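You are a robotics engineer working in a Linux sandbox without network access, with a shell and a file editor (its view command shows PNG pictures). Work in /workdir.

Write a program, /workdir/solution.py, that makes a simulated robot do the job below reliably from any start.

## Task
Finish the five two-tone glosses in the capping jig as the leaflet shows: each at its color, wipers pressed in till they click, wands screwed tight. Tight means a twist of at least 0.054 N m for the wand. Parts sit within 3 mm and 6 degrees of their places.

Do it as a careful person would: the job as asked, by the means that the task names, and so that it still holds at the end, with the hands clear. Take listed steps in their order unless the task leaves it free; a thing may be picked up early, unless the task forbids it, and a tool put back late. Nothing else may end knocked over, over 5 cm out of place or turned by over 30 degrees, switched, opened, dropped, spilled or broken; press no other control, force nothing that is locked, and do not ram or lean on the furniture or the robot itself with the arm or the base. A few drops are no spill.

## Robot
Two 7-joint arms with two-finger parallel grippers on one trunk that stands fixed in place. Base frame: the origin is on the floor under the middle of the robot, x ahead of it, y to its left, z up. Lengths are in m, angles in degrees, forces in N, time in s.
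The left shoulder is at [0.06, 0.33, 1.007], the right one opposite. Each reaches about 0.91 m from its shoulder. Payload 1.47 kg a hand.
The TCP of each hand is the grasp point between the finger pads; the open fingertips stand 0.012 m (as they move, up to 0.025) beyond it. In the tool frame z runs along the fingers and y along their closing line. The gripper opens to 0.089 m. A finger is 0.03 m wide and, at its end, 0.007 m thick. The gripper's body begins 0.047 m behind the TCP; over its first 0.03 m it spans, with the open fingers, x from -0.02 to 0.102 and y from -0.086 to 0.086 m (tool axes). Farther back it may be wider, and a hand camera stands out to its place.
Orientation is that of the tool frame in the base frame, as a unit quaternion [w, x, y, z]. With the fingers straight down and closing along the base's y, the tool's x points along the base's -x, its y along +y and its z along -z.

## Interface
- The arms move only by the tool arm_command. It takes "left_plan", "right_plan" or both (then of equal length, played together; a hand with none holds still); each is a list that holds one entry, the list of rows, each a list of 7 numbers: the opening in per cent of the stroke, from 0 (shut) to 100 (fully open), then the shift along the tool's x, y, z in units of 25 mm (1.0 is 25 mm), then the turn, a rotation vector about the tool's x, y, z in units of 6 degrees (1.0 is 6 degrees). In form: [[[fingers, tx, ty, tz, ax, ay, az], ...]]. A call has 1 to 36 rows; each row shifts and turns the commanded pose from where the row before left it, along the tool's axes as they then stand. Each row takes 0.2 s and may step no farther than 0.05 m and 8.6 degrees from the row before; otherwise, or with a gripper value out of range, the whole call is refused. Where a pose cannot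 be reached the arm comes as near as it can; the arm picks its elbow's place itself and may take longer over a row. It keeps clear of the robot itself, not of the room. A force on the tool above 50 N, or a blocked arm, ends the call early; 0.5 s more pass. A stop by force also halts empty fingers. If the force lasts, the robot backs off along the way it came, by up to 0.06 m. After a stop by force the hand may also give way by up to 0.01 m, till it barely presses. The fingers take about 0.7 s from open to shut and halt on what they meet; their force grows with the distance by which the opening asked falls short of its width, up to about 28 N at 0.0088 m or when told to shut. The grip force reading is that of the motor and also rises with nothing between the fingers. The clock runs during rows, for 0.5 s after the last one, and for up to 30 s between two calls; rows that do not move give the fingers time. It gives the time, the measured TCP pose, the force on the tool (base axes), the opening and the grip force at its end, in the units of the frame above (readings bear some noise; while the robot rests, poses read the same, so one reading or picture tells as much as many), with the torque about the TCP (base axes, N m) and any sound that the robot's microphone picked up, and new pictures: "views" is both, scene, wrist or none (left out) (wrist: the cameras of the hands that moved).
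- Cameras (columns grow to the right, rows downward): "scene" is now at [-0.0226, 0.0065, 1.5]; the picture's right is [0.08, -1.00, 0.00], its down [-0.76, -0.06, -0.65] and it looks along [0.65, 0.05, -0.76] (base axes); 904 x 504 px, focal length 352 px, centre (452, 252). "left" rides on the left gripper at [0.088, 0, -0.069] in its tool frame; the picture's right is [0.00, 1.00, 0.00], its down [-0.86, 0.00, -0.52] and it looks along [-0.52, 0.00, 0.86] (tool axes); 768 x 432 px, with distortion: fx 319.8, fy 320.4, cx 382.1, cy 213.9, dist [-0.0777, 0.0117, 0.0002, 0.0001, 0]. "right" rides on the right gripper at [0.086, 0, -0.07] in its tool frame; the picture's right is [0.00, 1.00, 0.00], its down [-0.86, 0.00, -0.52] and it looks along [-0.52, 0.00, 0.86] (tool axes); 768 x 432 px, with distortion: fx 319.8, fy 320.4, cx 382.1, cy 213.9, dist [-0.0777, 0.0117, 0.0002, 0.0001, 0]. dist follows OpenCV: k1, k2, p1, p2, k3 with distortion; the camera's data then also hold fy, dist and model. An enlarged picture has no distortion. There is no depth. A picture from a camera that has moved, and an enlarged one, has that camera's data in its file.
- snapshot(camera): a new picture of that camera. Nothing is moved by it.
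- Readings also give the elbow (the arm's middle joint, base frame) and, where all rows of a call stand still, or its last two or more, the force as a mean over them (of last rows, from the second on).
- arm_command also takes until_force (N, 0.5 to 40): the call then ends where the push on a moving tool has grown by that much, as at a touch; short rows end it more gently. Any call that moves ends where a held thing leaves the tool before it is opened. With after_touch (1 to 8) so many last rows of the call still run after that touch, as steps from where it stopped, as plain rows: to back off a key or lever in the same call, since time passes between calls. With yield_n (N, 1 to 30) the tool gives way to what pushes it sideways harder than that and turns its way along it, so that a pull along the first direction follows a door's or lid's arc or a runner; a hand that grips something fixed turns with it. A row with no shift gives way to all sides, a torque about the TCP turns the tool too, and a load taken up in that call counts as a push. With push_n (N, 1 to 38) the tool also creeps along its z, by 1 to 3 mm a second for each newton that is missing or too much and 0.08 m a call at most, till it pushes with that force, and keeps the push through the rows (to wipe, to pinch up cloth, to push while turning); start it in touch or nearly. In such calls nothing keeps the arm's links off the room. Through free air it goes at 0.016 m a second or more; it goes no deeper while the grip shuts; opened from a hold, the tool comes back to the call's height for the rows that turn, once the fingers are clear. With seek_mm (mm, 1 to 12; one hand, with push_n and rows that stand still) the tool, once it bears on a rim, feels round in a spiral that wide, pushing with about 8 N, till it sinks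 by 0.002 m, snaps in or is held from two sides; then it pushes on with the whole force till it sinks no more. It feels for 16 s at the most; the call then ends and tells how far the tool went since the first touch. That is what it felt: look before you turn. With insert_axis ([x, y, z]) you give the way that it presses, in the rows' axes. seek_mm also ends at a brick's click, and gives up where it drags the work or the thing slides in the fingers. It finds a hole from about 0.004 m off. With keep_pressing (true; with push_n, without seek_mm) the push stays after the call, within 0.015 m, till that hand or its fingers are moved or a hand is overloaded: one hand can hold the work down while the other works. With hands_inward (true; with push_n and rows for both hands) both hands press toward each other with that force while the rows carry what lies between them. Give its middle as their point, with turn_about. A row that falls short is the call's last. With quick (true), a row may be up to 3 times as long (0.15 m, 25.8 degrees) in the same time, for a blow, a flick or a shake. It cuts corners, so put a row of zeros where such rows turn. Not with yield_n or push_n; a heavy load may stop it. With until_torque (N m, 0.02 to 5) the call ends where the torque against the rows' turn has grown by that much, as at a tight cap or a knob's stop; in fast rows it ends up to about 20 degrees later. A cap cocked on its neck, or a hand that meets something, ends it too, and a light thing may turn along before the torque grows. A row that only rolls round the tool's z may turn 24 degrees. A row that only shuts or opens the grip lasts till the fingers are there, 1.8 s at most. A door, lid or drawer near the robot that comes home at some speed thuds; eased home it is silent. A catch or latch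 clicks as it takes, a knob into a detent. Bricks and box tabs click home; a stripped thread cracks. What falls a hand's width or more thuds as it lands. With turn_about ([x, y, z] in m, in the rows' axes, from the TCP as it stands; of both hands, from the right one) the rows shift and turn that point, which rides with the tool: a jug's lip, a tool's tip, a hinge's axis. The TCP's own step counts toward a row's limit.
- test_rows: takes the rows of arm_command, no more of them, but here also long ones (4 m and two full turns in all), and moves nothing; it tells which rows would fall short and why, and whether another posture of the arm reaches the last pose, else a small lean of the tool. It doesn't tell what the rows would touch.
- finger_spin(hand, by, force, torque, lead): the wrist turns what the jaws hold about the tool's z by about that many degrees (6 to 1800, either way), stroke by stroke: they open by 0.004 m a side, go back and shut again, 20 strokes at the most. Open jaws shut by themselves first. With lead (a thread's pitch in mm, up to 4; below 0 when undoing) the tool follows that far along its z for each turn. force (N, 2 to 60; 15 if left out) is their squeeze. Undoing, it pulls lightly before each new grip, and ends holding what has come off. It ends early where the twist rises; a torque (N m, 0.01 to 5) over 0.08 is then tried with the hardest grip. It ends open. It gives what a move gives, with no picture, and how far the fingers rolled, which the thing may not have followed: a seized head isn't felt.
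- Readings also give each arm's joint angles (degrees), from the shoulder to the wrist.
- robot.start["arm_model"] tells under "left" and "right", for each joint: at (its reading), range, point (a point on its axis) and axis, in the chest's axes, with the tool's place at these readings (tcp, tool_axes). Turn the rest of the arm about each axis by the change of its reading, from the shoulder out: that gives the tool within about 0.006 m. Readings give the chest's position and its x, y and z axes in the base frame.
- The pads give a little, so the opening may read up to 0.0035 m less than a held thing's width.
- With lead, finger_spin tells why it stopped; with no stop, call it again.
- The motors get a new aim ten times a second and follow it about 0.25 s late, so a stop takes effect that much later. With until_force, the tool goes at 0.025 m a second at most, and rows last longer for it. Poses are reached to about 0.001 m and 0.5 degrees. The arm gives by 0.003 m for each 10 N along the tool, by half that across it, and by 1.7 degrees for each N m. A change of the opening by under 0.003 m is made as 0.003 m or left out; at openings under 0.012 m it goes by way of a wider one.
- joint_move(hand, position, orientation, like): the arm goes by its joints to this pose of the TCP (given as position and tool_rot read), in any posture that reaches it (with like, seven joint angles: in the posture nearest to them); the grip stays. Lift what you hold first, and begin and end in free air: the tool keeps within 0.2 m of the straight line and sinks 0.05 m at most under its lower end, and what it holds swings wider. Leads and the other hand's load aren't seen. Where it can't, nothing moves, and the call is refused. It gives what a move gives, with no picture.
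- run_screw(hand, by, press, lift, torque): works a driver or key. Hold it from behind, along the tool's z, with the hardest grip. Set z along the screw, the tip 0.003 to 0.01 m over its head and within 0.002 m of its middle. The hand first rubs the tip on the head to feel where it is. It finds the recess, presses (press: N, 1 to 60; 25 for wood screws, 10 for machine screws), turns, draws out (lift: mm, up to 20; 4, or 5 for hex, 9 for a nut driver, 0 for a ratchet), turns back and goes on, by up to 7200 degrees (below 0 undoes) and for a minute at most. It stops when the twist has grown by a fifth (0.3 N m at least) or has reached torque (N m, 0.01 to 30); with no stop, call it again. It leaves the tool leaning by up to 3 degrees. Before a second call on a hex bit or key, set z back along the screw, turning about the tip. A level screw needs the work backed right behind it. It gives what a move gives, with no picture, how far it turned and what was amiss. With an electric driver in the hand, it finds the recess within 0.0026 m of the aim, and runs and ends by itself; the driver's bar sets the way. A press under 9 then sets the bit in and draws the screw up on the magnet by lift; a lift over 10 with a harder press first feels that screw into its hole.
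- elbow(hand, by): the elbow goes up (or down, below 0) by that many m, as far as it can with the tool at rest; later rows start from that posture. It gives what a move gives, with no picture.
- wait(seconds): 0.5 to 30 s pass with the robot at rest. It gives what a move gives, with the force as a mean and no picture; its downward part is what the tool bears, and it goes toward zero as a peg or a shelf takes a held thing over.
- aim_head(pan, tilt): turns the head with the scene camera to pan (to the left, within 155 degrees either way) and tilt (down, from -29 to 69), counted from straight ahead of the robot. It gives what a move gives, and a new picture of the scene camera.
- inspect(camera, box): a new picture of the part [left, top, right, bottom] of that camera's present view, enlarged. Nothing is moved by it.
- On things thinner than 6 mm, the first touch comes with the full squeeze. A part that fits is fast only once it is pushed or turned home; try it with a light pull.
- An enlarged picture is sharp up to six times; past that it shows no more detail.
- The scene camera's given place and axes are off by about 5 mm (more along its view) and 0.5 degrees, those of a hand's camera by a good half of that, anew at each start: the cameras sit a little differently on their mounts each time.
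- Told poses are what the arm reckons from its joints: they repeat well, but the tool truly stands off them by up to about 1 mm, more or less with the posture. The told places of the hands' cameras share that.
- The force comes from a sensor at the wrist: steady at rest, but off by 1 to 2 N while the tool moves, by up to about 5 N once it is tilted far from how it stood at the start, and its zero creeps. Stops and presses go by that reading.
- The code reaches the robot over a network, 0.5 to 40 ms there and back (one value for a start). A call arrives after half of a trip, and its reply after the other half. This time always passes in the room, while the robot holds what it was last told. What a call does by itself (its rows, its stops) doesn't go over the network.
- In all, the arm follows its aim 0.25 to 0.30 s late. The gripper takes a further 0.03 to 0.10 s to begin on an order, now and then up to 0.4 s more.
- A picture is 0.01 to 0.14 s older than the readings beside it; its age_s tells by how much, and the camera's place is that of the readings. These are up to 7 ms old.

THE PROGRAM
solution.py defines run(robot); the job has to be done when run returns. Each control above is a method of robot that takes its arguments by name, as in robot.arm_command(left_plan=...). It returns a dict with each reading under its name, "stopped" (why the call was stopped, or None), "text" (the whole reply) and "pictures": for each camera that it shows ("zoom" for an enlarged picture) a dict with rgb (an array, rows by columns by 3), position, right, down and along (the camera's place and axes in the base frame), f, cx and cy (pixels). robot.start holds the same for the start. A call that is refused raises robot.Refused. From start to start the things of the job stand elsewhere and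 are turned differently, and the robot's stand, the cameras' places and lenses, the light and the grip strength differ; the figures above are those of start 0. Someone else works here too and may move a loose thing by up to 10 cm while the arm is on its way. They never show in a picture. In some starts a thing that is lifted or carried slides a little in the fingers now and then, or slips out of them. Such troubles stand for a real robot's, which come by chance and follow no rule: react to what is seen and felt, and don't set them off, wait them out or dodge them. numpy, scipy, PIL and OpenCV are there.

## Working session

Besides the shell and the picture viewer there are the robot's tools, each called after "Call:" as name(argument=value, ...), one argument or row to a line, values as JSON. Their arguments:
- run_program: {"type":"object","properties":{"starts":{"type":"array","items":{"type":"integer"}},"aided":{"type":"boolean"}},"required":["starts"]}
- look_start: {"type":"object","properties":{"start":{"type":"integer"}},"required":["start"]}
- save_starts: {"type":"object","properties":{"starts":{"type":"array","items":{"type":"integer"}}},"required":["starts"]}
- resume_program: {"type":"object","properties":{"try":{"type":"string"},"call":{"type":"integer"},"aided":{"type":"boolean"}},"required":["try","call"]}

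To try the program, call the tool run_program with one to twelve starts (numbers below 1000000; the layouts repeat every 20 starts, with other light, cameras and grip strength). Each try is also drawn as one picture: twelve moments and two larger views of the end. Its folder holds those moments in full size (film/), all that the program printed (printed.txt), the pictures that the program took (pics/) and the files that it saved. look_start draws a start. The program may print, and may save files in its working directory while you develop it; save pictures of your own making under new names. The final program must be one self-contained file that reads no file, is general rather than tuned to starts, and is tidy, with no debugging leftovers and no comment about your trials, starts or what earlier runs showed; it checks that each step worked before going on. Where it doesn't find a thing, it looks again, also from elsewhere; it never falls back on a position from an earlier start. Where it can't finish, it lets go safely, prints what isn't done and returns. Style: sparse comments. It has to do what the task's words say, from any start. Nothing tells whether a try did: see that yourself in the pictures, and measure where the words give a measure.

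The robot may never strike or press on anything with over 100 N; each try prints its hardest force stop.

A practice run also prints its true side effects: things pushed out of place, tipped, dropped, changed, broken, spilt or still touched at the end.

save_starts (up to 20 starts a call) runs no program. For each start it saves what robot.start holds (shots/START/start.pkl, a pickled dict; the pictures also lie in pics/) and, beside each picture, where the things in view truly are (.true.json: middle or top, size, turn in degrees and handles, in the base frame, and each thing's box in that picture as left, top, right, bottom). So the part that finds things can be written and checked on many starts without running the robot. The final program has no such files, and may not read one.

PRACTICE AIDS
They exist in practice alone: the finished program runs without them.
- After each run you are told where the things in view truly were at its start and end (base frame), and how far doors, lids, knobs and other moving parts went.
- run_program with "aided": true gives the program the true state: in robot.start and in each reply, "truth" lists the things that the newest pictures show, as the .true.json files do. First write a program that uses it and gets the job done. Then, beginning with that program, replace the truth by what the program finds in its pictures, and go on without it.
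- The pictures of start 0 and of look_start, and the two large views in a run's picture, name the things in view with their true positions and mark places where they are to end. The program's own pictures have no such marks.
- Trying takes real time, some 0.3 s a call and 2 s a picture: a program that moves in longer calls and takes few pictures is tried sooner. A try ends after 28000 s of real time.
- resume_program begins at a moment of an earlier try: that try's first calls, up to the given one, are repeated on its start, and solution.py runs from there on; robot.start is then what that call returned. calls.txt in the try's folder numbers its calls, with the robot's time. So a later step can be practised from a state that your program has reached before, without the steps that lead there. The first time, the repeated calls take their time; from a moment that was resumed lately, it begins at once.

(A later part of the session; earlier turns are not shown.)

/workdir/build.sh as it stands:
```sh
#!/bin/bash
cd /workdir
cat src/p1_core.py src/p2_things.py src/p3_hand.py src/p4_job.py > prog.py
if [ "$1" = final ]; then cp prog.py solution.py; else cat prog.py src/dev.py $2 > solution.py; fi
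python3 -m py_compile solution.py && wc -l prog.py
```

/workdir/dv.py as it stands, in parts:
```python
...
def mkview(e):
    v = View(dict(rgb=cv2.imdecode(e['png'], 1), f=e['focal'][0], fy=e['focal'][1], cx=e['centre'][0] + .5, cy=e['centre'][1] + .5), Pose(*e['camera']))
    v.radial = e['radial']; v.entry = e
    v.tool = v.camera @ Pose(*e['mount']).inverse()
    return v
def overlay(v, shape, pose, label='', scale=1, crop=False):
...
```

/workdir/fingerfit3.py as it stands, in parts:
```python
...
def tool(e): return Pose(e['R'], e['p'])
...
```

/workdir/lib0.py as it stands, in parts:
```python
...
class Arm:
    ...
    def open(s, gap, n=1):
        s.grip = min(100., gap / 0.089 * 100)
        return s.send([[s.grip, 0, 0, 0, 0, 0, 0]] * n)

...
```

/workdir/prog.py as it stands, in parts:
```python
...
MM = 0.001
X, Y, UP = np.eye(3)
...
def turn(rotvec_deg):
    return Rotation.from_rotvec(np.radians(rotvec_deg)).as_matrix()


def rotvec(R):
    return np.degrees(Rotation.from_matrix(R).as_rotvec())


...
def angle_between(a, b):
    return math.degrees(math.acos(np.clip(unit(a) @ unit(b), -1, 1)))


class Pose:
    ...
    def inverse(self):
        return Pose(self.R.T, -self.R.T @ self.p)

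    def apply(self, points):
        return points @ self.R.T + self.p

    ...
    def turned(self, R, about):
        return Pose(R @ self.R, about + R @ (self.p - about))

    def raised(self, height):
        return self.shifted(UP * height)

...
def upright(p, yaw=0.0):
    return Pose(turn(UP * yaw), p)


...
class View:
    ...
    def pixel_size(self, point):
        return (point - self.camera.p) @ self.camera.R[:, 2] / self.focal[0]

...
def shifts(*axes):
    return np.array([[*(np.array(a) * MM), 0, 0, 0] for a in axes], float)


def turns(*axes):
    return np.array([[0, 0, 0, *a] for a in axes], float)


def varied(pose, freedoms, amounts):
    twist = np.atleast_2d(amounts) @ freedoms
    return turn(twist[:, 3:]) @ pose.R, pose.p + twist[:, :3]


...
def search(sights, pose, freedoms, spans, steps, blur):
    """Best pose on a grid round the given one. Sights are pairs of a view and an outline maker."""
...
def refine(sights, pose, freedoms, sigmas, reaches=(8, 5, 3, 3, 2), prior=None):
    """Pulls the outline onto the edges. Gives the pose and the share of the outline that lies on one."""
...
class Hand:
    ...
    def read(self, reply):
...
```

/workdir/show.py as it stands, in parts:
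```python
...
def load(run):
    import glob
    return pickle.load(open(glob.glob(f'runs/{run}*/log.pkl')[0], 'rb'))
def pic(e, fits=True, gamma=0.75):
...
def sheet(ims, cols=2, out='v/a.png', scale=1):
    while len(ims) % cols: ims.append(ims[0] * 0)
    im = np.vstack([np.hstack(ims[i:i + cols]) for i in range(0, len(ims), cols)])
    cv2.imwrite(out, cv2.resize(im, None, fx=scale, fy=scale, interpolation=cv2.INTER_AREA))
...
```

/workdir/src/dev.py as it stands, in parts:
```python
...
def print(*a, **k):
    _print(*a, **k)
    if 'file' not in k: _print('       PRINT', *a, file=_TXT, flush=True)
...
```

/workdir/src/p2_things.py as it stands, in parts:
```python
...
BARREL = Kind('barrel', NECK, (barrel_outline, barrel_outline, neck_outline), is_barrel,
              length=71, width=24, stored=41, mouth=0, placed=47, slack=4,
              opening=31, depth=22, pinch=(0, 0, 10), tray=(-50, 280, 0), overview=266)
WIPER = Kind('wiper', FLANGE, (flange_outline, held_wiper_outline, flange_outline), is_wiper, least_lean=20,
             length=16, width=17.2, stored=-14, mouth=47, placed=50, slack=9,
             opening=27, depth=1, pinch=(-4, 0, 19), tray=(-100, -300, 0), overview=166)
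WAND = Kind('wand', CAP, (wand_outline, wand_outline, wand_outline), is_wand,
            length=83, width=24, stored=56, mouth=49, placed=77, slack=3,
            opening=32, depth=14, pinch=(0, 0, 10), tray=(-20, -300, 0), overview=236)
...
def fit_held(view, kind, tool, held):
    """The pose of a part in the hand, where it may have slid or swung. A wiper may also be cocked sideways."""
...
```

```bash
cd /workdir && cat > t_held3.py <<'E'
from dv import *
import pickle,sys,collections,time
from multiprocessing import Pool
A=[e for e in pickle.load(open('allviews.pkl','rb')) if e['where'].endswith('aim_at')]
K={'wand_outline':WAND,'wiper_outline':WIPER,'barrel_outline':BARREL}
def fh(view, kind, tool, held):
    sights = [(view, kind.held_outline)]
    tilts = turns(tool.R[:, 1], np.cross(tool.R[:, 1], UP))
    freedoms = np.vstack([shifts(*tool.R.T), tilts])
    expected = tool @ held
    guesses=[search(sights, expected.raised(-d*MM), freedoms, (4.5, 0, 2, 8, 0), (0.75, 1, 1, 2, 1), 0.4 * MM) for d in (0,5,10,15)]
    sigmas, reaches = (3, 0.1, 3, 0.5, 0.01), (8, 5, 3, 3, 2)
    if kind is WIPER:
        slid=search(sights, expected, freedoms, (6, 0, 12, 10, 0), (0.75, 1, 1, 2, 1), 0.4 * MM)
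        angles = list(itertools.product((0, -4, 4, -8, 8, -12, 12), (0, -5, 5)))
        guesses = [Pose(R, p) for R, p in zip(*varied(Pose(expected.R, slid.p), tilts, angles))]
        sigmas, reaches = (3, 0.3, 3, 2, 2), (5, 4, 3, 3, 2)
    fits = [refine(sights, guess, freedoms, sigmas, reaches) for guess in [expected] + guesses]
    scores = [share - 0.004 * angle_between(pose.R[:, 2], expected.R[:, 2]) for pose, share in fits]
    scores[0] += 0.02
    return fits[np.argmax(scores)]
def one(i):
    e=A[i]; v=mkview(e); kind=K[e['fits'][0]['shape']]; f=max(e['fits'][:2],key=lambda f:f['share'])
    if kind is WIPER: return ('x',)
    rng=np.random.default_rng(i+int(sys.argv[1]))
    t=min((t for t in e['truth'] if t['name'].endswith(kind.name)),key=lambda t:np.linalg.norm(np.array(t['centre'])-f['p']+UP*kind.length/2))
    g=upright(f['p']+v.tool.R@(rng.uniform(-1,1,3)*[2,0,0]*MM)+UP*MM*rng.uniform(-1,14 if kind is not WIPER else 5),Pose(f['R'],f['p']).yaw)
    g=g.turned(turn(v.tool.R[:,1]*rng.uniform(-4,4)),g.p-UP*kind.depth)
    t0=time.time(); w,sh=fh(v,kind,v.tool,v.tool.inverse()@g)
    c=w.apply(-UP*kind.length/2)
    return kind.name,e['run'],e['n'],*((c-t['centre'])*1000),angle_between(w.R[:,2],UP)-t['tilt'],time.time()-t0,sh,f['share']
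R=Pool(2).map(one,range(len(A)))
for k in (WAND,BARREL):
    g=[r for r in R if r[0]==k.name]; a=np.array([r[3:] for r in g]); print(k.name,len(g),a.mean(0),a.std(0),a.min(0),a.max(0))
    for r in g:
        if np.abs(r[3:7]).max()>2.8: print('   ',r[1],r[2],np.array(r[3:]))
E
python3 t_held3.py 0; python3 t_held3.py 1000
```

```text
wand 58 [0.22 0.41 0.02 0.45 0.37 0.84 0.97] [0.97 0.91 1.   1.15 0.04 0.08 0.02] [-4.67 -4.04 -6.55 -0.87  0.3   0.43  0.88] [1.54 1.91 1.54 5.59 0.45 0.93 1.  ]
    014_start13 236 [-2.74 -0.49  0.77  4.71  0.33  0.69  0.92]
    014_start6 223 [-4.67 -4.04 -6.55  5.44  0.36  0.43  0.97]
    015_start33 251 [-2.62 -2.75  0.54  5.59  0.37  0.74  0.99]
barrel 76 [-0.21 -0.06 -0.96  0.07  0.48  0.83  0.83] [0.59 0.4  0.68 0.6  0.04 0.06 0.07] [-2.02 -0.99 -2.95 -1.66  0.38  0.62  0.61] [0.82 0.78 0.17 1.12 0.57 0.93 0.93]
    015_start29 31 [-1.2  -0.69 -2.95  0.83  0.42  0.92  0.91]
wand 58 [0.32 0.5  0.19 0.34 0.37 0.85 0.97] [0.68 0.64 0.6  0.81 0.03 0.06 0.02] [-2.95 -1.96 -0.59 -0.82  0.3   0.64  0.88] [1.55 1.9  2.75 5.08 0.45 0.93 1.  ]
    014_start13 236 [-2.95 -0.65  0.81  5.08  0.36  0.65  0.92]
    015_start33 251 [-1.52 -1.96  0.52  3.65  0.33  0.82  0.99]
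barrel 76 [-0.23 -0.06 -1.    0.05  0.5   0.83  0.83] [0.64 0.41 0.89 0.6  0.03 0.07 0.07] [-2.11 -0.99 -5.63 -1.75  0.43  0.62  0.61] [0.88 0.81 0.26 0.93 0.56 0.94 0.93]
    015_start29 66 [-1.47 -0.38 -2.96  0.12  0.48  0.91  0.89]
    015_start29 101 [-1.82 -0.45 -2.82  0.75  0.5   0.94  0.92]
    015_start33 45 [-2.11 -0.87 -5.63  0.57  0.54  0.63  0.67]
```

```bash
cd /workdir && python3 - <<'E'
import show
ims=[]
for run,n in (('014_start13',236),('014_start6',223),('015_start33',251),('015_start28',None)):
    L=show.load(run)
    e=[e for e in L if e['n']==n][0] if n else [e for e in L if e['where'].endswith('aim_at')][-1]
    ims.append(show.pic(e,False))
show.sheet(ims)
E
grep -h "insert/aim_at/travel" runs/01[45]*/log.txt | grep " r " | grep "gap=2[34]" | grep -o " l=[0-9]*" | sort -t= -k2 -n | uniq -c | tr '\n' ' '
```

```text
     23  l=0       1  l=2       1  l=3       4  l=4       1  l=7       2  l=9       3  l=10       1  l=12       3  l=13       2  l=16       4  l=17       2  l=19       1  l=22       1  l=23       2  l=24       2  l=25       1  l=28       1  l=29       1  l=34       2  l=36 
```

View /workdir/v/a.png

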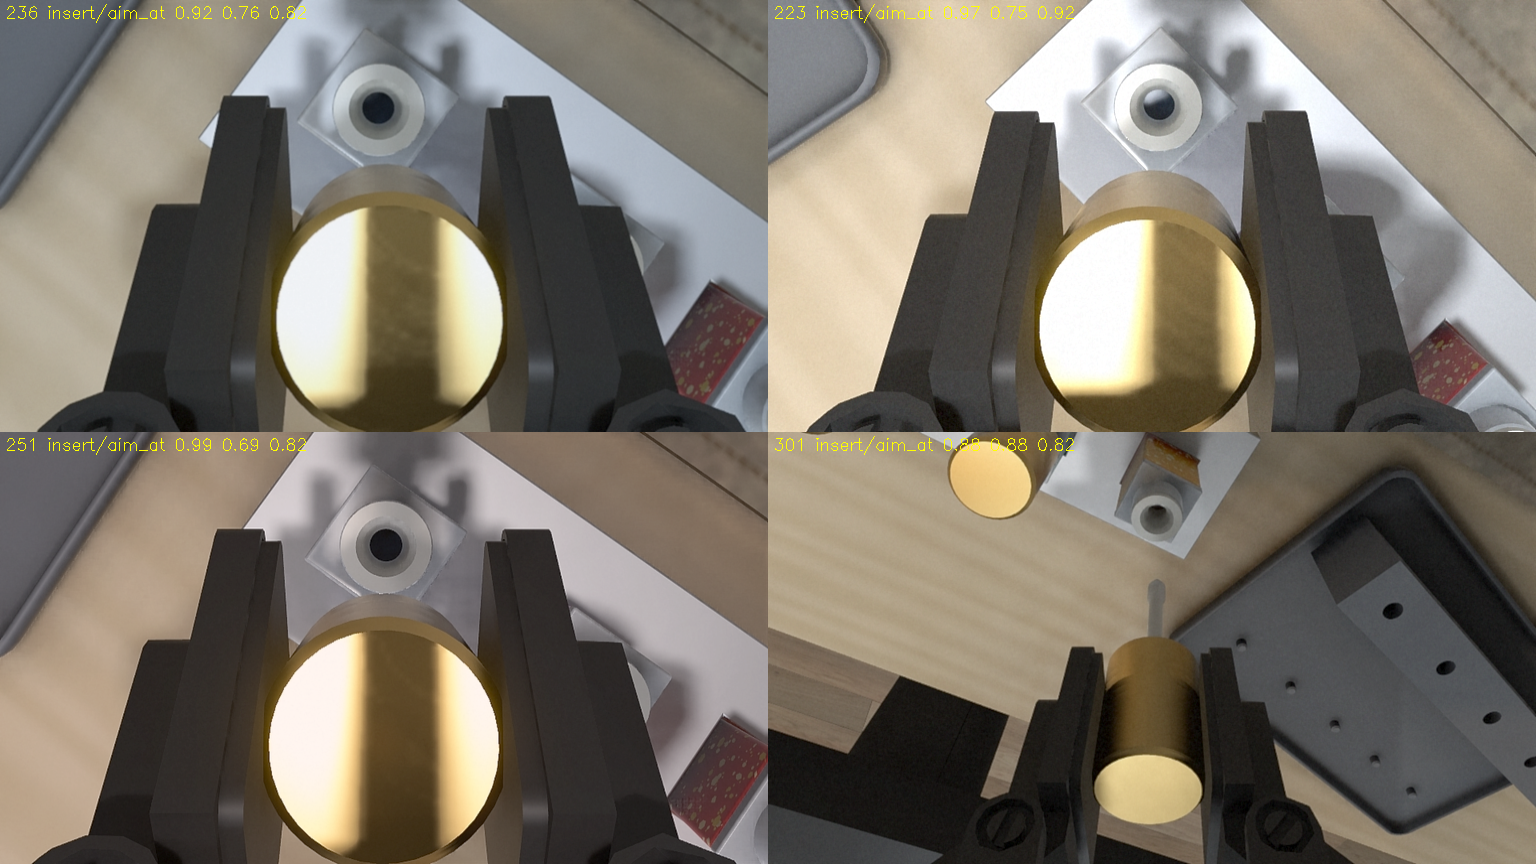

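```bash
cd /workdir && python3 - <<'E'
s=open('t_held3.py').read()
a=s.index("    guesses=[search"); b=s.index("    fits = [")
s=s[:a]+'''    slid = search(sights, expected.raised(-6*MM), freedoms, (6, 0, 10, 10, 0), (0.75, 1, 1, 2, 1), 0.4 * MM)
    rolls, give = ((0,-5,5), 2) if kind is WIPER else ((0,), 0.01)
    angles = list(itertools.product(range(-12,13,4 if kind is WIPER else 2), rolls))
    guesses = [Pose(R, p) for R, p in zip(*varied(Pose(expected.R, slid.p), tilts, angles))]
    sigmas, reaches = ((3, 0.3, 3, 2, 2) if kind is WIPER else (3,.1,3,float(sys.argv[2]),.01)), (8, 5, 3, 3, 2)
'''+s[b:]
s=s.replace("    if kind is WIPER: return ('x',)\n","").replace("(WAND,BARREL)","(WAND,BARREL,WIPER)")
open('t_held4.py','w').write(s)
E
python3 t_held4.py 0 0.5; python3 t_held4.py 1000 0.5; python3 t_held4.py 1000 2
```

```text
wand 58 [0.34 0.52 0.14 0.31 0.64 0.86 0.97] [0.62 0.56 0.5  0.64 0.08 0.05 0.02] [-2.74 -0.72 -0.7  -0.86  0.38  0.69  0.88] [1.54 1.91 1.62 4.71 0.75 0.94 1.  ]
    014_start13 236 [-2.74 -0.49  0.77  4.71  0.64  0.69  0.92]
barrel 76 [-0.23 -0.06 -0.97  0.07  0.81  0.83  0.83] [0.6  0.4  0.7  0.6  0.12 0.07 0.07] [-2.19 -1.   -2.89 -1.66  0.5   0.61  0.61] [0.85 0.76 0.3  0.97 1.04 0.93 0.93]
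    015_start29 66 [-1.41 -0.36 -2.88  0.06  0.82  0.9   0.89]
    015_start29 87 [-2.19  0.16 -2.87 -0.77  0.79  0.79  0.82]
    015_start29 101 [-1.87 -0.45 -2.89  0.86  0.8   0.93  0.92]
wiper 69 [ 0.19  0.31 -0.36 -0.08  0.69  0.92  0.75] [0.46 0.47 0.6  0.38 0.08 0.05 0.11] [-0.73 -0.91 -1.5  -0.78  0.42  0.78  0.51] [1.29 1.42 1.08 0.78 0.81 0.99 0.9 ]
wand 58 [0.33 0.52 0.15 0.32 0.69 0.86 0.97] [0.64 0.56 0.52 0.69 0.08 0.06 0.02] [-2.97 -0.72 -0.63 -0.83  0.48  0.66  0.88] [1.54 1.87 1.66 5.08 0.91 0.94 1.  ]
    014_start13 236 [-2.97 -0.66  0.57  5.08  0.54  0.66  0.92]
barrel 76 [-0.22 -0.06 -0.96  0.06  0.89  0.83  0.83] [0.58 0.41 0.71 0.61 0.1  0.07 0.07] [-2.02 -0.97 -2.9  -1.74  0.72  0.62  0.61] [0.73 0.81 0.39 1.15 1.27 0.94 0.93]
    015_start29 66 [-1.42 -0.37 -2.9   0.08  0.78  0.91  0.89]
wiper 69 [ 0.19  0.31 -0.36 -0.06  0.76  0.92  0.75] [0.46 0.47 0.6  0.37 0.12 0.05 0.11] [-0.69 -0.93 -1.55 -0.7   0.58  0.78  0.51] [1.28 1.42 1.08 0.8  1.29 0.99 0.9 ]
wand 58 [0.39 0.56 0.16 0.17 0.71 0.86 0.97] [0.48 0.55 0.51 0.25 0.1  0.05 0.02] [-0.55 -0.72 -0.65 -0.89  0.52  0.74  0.88] [1.52 1.9  1.58 0.85 1.04 0.93 1.  ]
barrel 76 [-0.19 -0.06 -0.93  0.04  0.91  0.83  0.83] [0.59 0.4  0.66 0.59 0.13 0.07 0.07] [-2.03 -0.97 -2.72 -1.76  0.59  0.6   0.61] [0.74 0.78 0.16 0.85 1.2  0.93 0.93]
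wiper 69 [ 0.19  0.31 -0.36 -0.06  0.72  0.92  0.75] [0.46 0.47 0.6  0.37 0.16 0.05 0.11] [-0.69 -0.93 -1.55 -0.7   0.48  0.78  0.51] [1.28 1.42 1.08 0.8  1.36 0.99 0.9 ]
```

```bash
cd /workdir && python3 - <<'E'
p='src/p2_things.py'; s=open(p).read()
a=s.index("    slid = search(sights, expected"); b=s.index("    scores = [share")
s=s[:a]+'''    slid = search(sights, expected.raised(-6 * MM), freedoms, (6, 0, 10, 10, 0), (0.75, 1, 1, 2, 1), 0.4 * MM)
    rolls, sigmas = ((0, -5, 5), (3, 0.3, 3, 2, 2)) if kind is WIPER else ((0,), (3, 0.1, 3, 2, 0.01))
    swung = varied(Pose(expected.R, slid.p), tilts, list(itertools.product(range(-12, 13, 2), rolls)))
    fits = [refine(sights, guess, freedoms, sigmas) for guess in (expected, *map(Pose, *swung))]
'''+s[b:]
open(p,'w').write(s)
E
./build.sh dev; python3 t_held2.py; cat > fake.py <<'E'
"""Kinematic stand-in: checks the program for plain errors up to the first fits."""
import ast,builtins,sys
t=ast.parse(open('prog.py').read())
names={n.id for n in ast.walk(t) if isinstance(n,ast.Name) and isinstance(n.ctx,ast.Load)}
defd={n.id for n in ast.walk(t) if isinstance(n,ast.Name) and isinstance(n.ctx,ast.Store)}|{n.name for n in ast.walk(t) if isinstance(n,(ast.FunctionDef,ast.ClassDef))}|{n.arg for n in ast.walk(t) if isinstance(n,ast.arg)}|{a.asname or a.name for n in ast.walk(t) if isinstance(n,(ast.Import,ast.ImportFrom)) for a in n.names}|{n.name for n in ast.walk(t) if isinstance(n,ast.ExceptHandler)}
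print('undefined',names-defd-set(dir(builtins)))
attrs={n.attr for n in ast.walk(t) if isinstance(n,ast.Attribute)}
print('unused',{n.name for n in ast.walk(t) if isinstance(n,(ast.FunctionDef,ast.ClassDef))}-names-attrs, {x.id for n in t.body if isinstance(n,ast.Assign) for x in ast.walk(n) if isinstance(x,ast.Name) and isinstance(x.ctx,ast.Store)}-names)
kw={k.arg for n in ast.walk(t) if isinstance(n,ast.Call) for k in n.keywords}
stored={n.attr for n in ast.walk(t) if isinstance(n,ast.Attribute) and isinstance(n.ctx,ast.Store)}|{n.name for n in ast.walk(t) if isinstance(n,ast.FunctionDef)}
own={n.attr for n in ast.walk(t) if isinstance(n,ast.Attribute) and isinstance(n.value,ast.Name) and n.value.id in('self','hand','kind','load','view','job','WAND','BARREL','WIPER')}
print('unknown attrs',own-stored-kw)
E
python3 fake.py
```

```text
1037 prog.py
wand 58 [0.23 0.44 0.15 0.44 0.7 ] [1.06 0.92 0.52 1.66 0.1 ] [-5.73 -4.97 -0.66 -0.99  0.54] [ 1.53  1.9   1.57 11.21  0.98]
    [('014_start13', 236, array([-3.67, -1.17,  0.74,  6.33])), ('015_start33', 251, array([-5.73, -4.97,  1.17, 11.21]))]
wiper 69 [ 0.19  0.31 -0.37 -0.09  1.  ] [0.46 0.47 0.6  0.36 0.17] [-0.72 -0.96 -1.51 -0.85  0.7 ] [1.27 1.42 1.08 0.77 1.35]
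    []
barrel 76 [-0.2  -0.06 -0.97  0.02  0.94] [0.62 0.4  0.83 0.59 0.12] [-2.01 -1.   -5.21 -1.75  0.65] [0.77 0.8  0.18 0.82 1.26]
    [('015_start29', 31, array([-1.03, -0.71, -2.67,  0.52])), ('015_start29', 45, array([-1.74, -0.45, -2.62, -0.76])), ('015_start29', 66, array([-1.26, -0.37, -2.68,  0.16])), ('015_start33', 45, array([-1.96, -0.88, -5.21,  0.37]))]
undefined set()
unused {'__init__', 'run', '__matmul__'} set()
unknown attrs {'__dict__'}
```

```bash
cd /workdir && cat > t_held5.py <<'E'
from dv import *
import pickle,sys
A=[e for e in pickle.load(open('allviews.pkl','rb')) if e['where'].endswith('aim_at')]
ims=[]
for i,e in enumerate(A):
    if (e['run'],e['n']) not in (('014_start13',236),('015_start33',251),('015_start33',45)): continue
    kind=WAND if e['n']>100 else BARREL
    v=mkview(e); f=max(e['fits'][:2],key=lambda f:f['share']); rng=np.random.default_rng(i); true=Pose(f['R'],f['p']); tool=v.tool
    g=upright(f['p']+v.tool.R@(rng.uniform(-1,1,3)*[2,0,0]*MM)+UP*MM*rng.uniform(-1,14)*(i%2),true.yaw)
    sights=[(v,kind.held_outline)];tilts = turns(tool.R[:, 1], np.cross(tool.R[:, 1], UP));fr = np.vstack([shifts(*tool.R.T), tilts])
    print(e['n'],'guess',(g.p-true.p)@tool.R*1000, 'px',v.pixel_size(true.p)*1000)
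    for blur in (.4,.6,.9):
        slid = search(sights, g.raised(-6 * MM), fr, (6, 0, 10, 10, 0), (0.75, 1, 1, 2, 1), blur * MM)
        print('  slid',(slid.p-true.p)@tool.R*1000,rotvec(slid.R@true.R.T)@tool.R)
    w=tool@fit_held(v,kind,tool,tool.inverse()@g)
    print('  fit',(w.p-true.p)@tool.R*1000,refine(sights,w,fr,(3,.1,3,2,.01))[1],refine(sights,true,fr,(3,.1,3,2,.01))[1])
    ims+=[overlay(v,kind.held_outline,w,crop=(450,450)),overlay(v,kind.held_outline,refine(sights,true,fr,(3,.1,3,2,.01))[0],crop=(450,450))]
cv2.imwrite('v/a.png',np.vstack([np.hstack(ims[0::2]),np.hstack(ims[1::2])]))
E
python3 t_held5.py
```

```text
236 guess [-1.82 -0.    0.46] px 0.09576851964411162
  slid [-3.11 -0.02  3.31] [ 0.13 -6.37  0.1 ]
  slid [-3.11 -0.02  3.31] [ 0.13 -6.37  0.1 ]
  slid [-3.11 -0.02  3.31] [ 0.13 -4.37  0.1 ]
  fit [-0.32 -0.    0.56] 0.5980392156862745 0.8627450980392157
45 guess [ 0.39  0.   -4.52] px 0.17878461412647076
  slid [-4.51 -0.    4.17] [-0.18  1.41 -0.06]
  slid [-3.01 -0.    2.17] [-0.18  1.41 -0.06]
  slid [-4.51 -0.    3.17] [-0.18  1.41 -0.06]
  fit [-3.29  0.02  3.31] 0.61875 0.675
251 guess [1.19 0.   0.  ] px 0.09434538649233373
  slid [-3.9   0.01  3.81] [-0.08 -3.96 -0.06]
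  slid [-3.9   0.01  3.81] [-0.08 -3.96 -0.06]
  slid [-3.9   0.01  3.81] [-0.08 -3.96 -0.06]
  fit [0.28 0.01 0.24] 0.6612903225806451 0.9215686274509803
```

View /workdir/v/a.png

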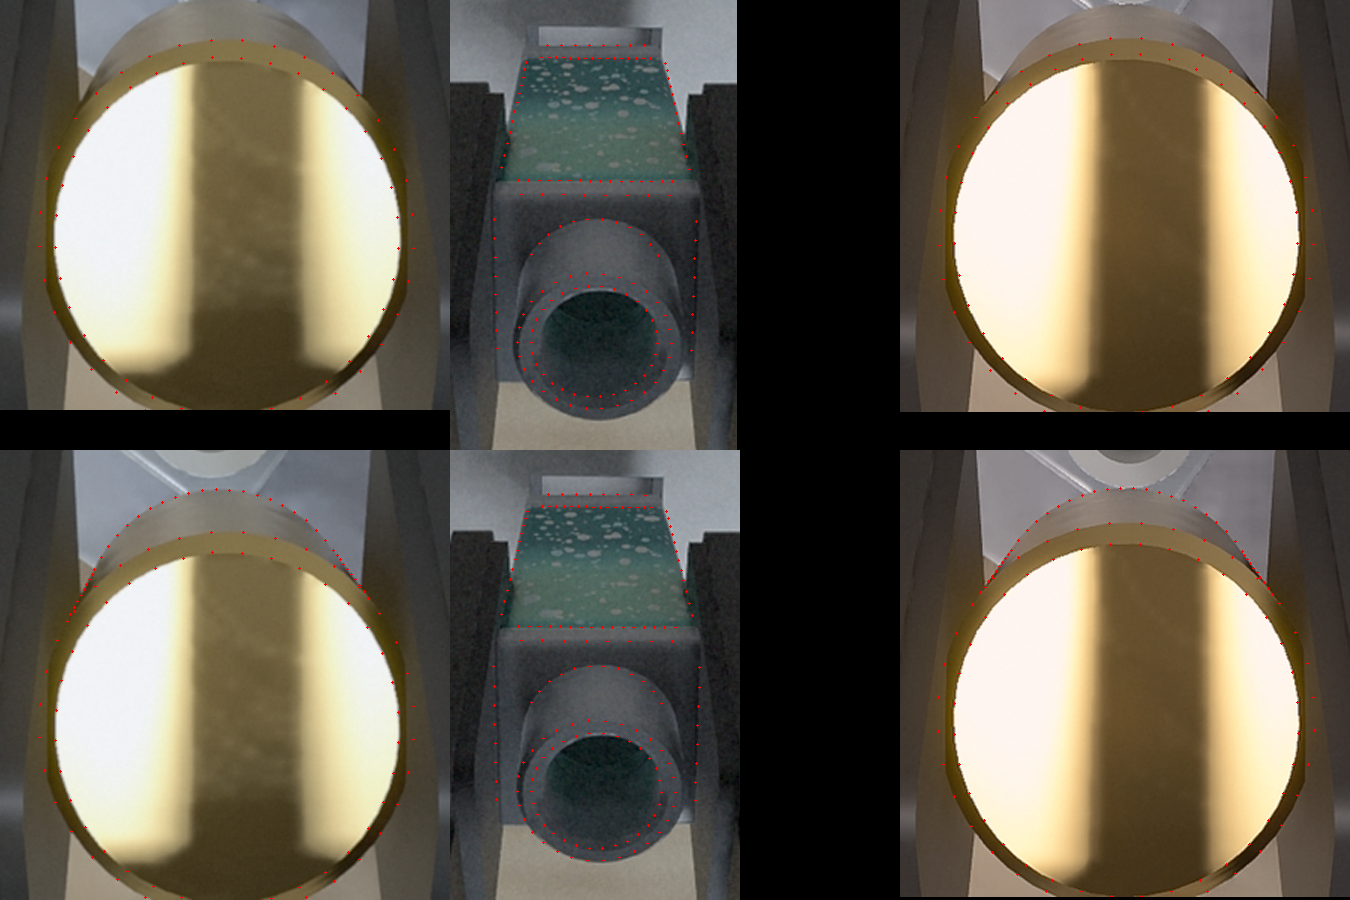

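```bash
cd /workdir && python3 - <<'E'
p='src/p2_things.py'; s=open(p).read()
a=s.index("    slid = search(sights, expected")
s=s[:a]+'''    rolls, sigmas = ((0, -5, 5), (3, 0.3, 3, 2, 2)) if kind is WIPER else ((0,), (3, 0.1, 3, 2, 0.01))
    angles = list(itertools.product(range(-12, 13, 2), rolls))
    pose, share = refine(sights, expected, freedoms, sigmas)
    fits = [(pose, share + 0.02)]
    pose = search(sights, expected.raised(-6 * MM), freedoms, (6, 0, 10, 10, 0), (0.75, 1, 1, 2, 1), 0.4 * MM)
    for _ in range(2):
        swung = map(Pose, *varied(Pose(expected.R, pose.p), tilts, angles))
        fits += [refine(sights, guess, freedoms, sigmas) for guess in swung]
        pose, _ = max(fits, key=lambda fit: fit[1] - 0.004 * angle_between(fit[0].R[:, 2], expected.R[:, 2]))
    return tool.inverse() @ pose
'''
open(p,'w').write(s)
E
./build.sh dev; python3 t_held2.py; python3 fake.py
```

```text
1040 prog.py
wand 58 [0.4  0.57 0.16 0.15 1.07] [0.46 0.56 0.53 0.24 0.13] [-0.55 -0.71 -0.66 -0.99  0.8 ] [1.53 1.9  1.57 0.59 1.65]
    []
wiper 69 [ 0.19  0.31 -0.37 -0.09  1.81] [0.46 0.47 0.6  0.37 0.25] [-0.72 -0.95 -1.51 -0.86  1.32] [1.28 1.42 1.06 0.77 2.26]
    []
barrel 76 [-0.2  -0.06 -0.97  0.03  1.39] [0.62 0.4  0.83 0.59 0.17] [-2.01 -1.   -5.21 -1.75  1.12] [0.77 0.8  0.18 0.82 1.87]
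    [('015_start29', 31, array([-1.03, -0.71, -2.67,  0.52])), ('015_start29', 45, array([-1.74, -0.45, -2.62, -0.76])), ('015_start29', 66, array([-1.26, -0.37, -2.68,  0.16])), ('015_start33', 45, array([-1.96, -0.88, -5.21,  0.37]))]
undefined set()
unused {'__init__', '__matmul__', 'run'} set()
unknown attrs {'__dict__'}
```

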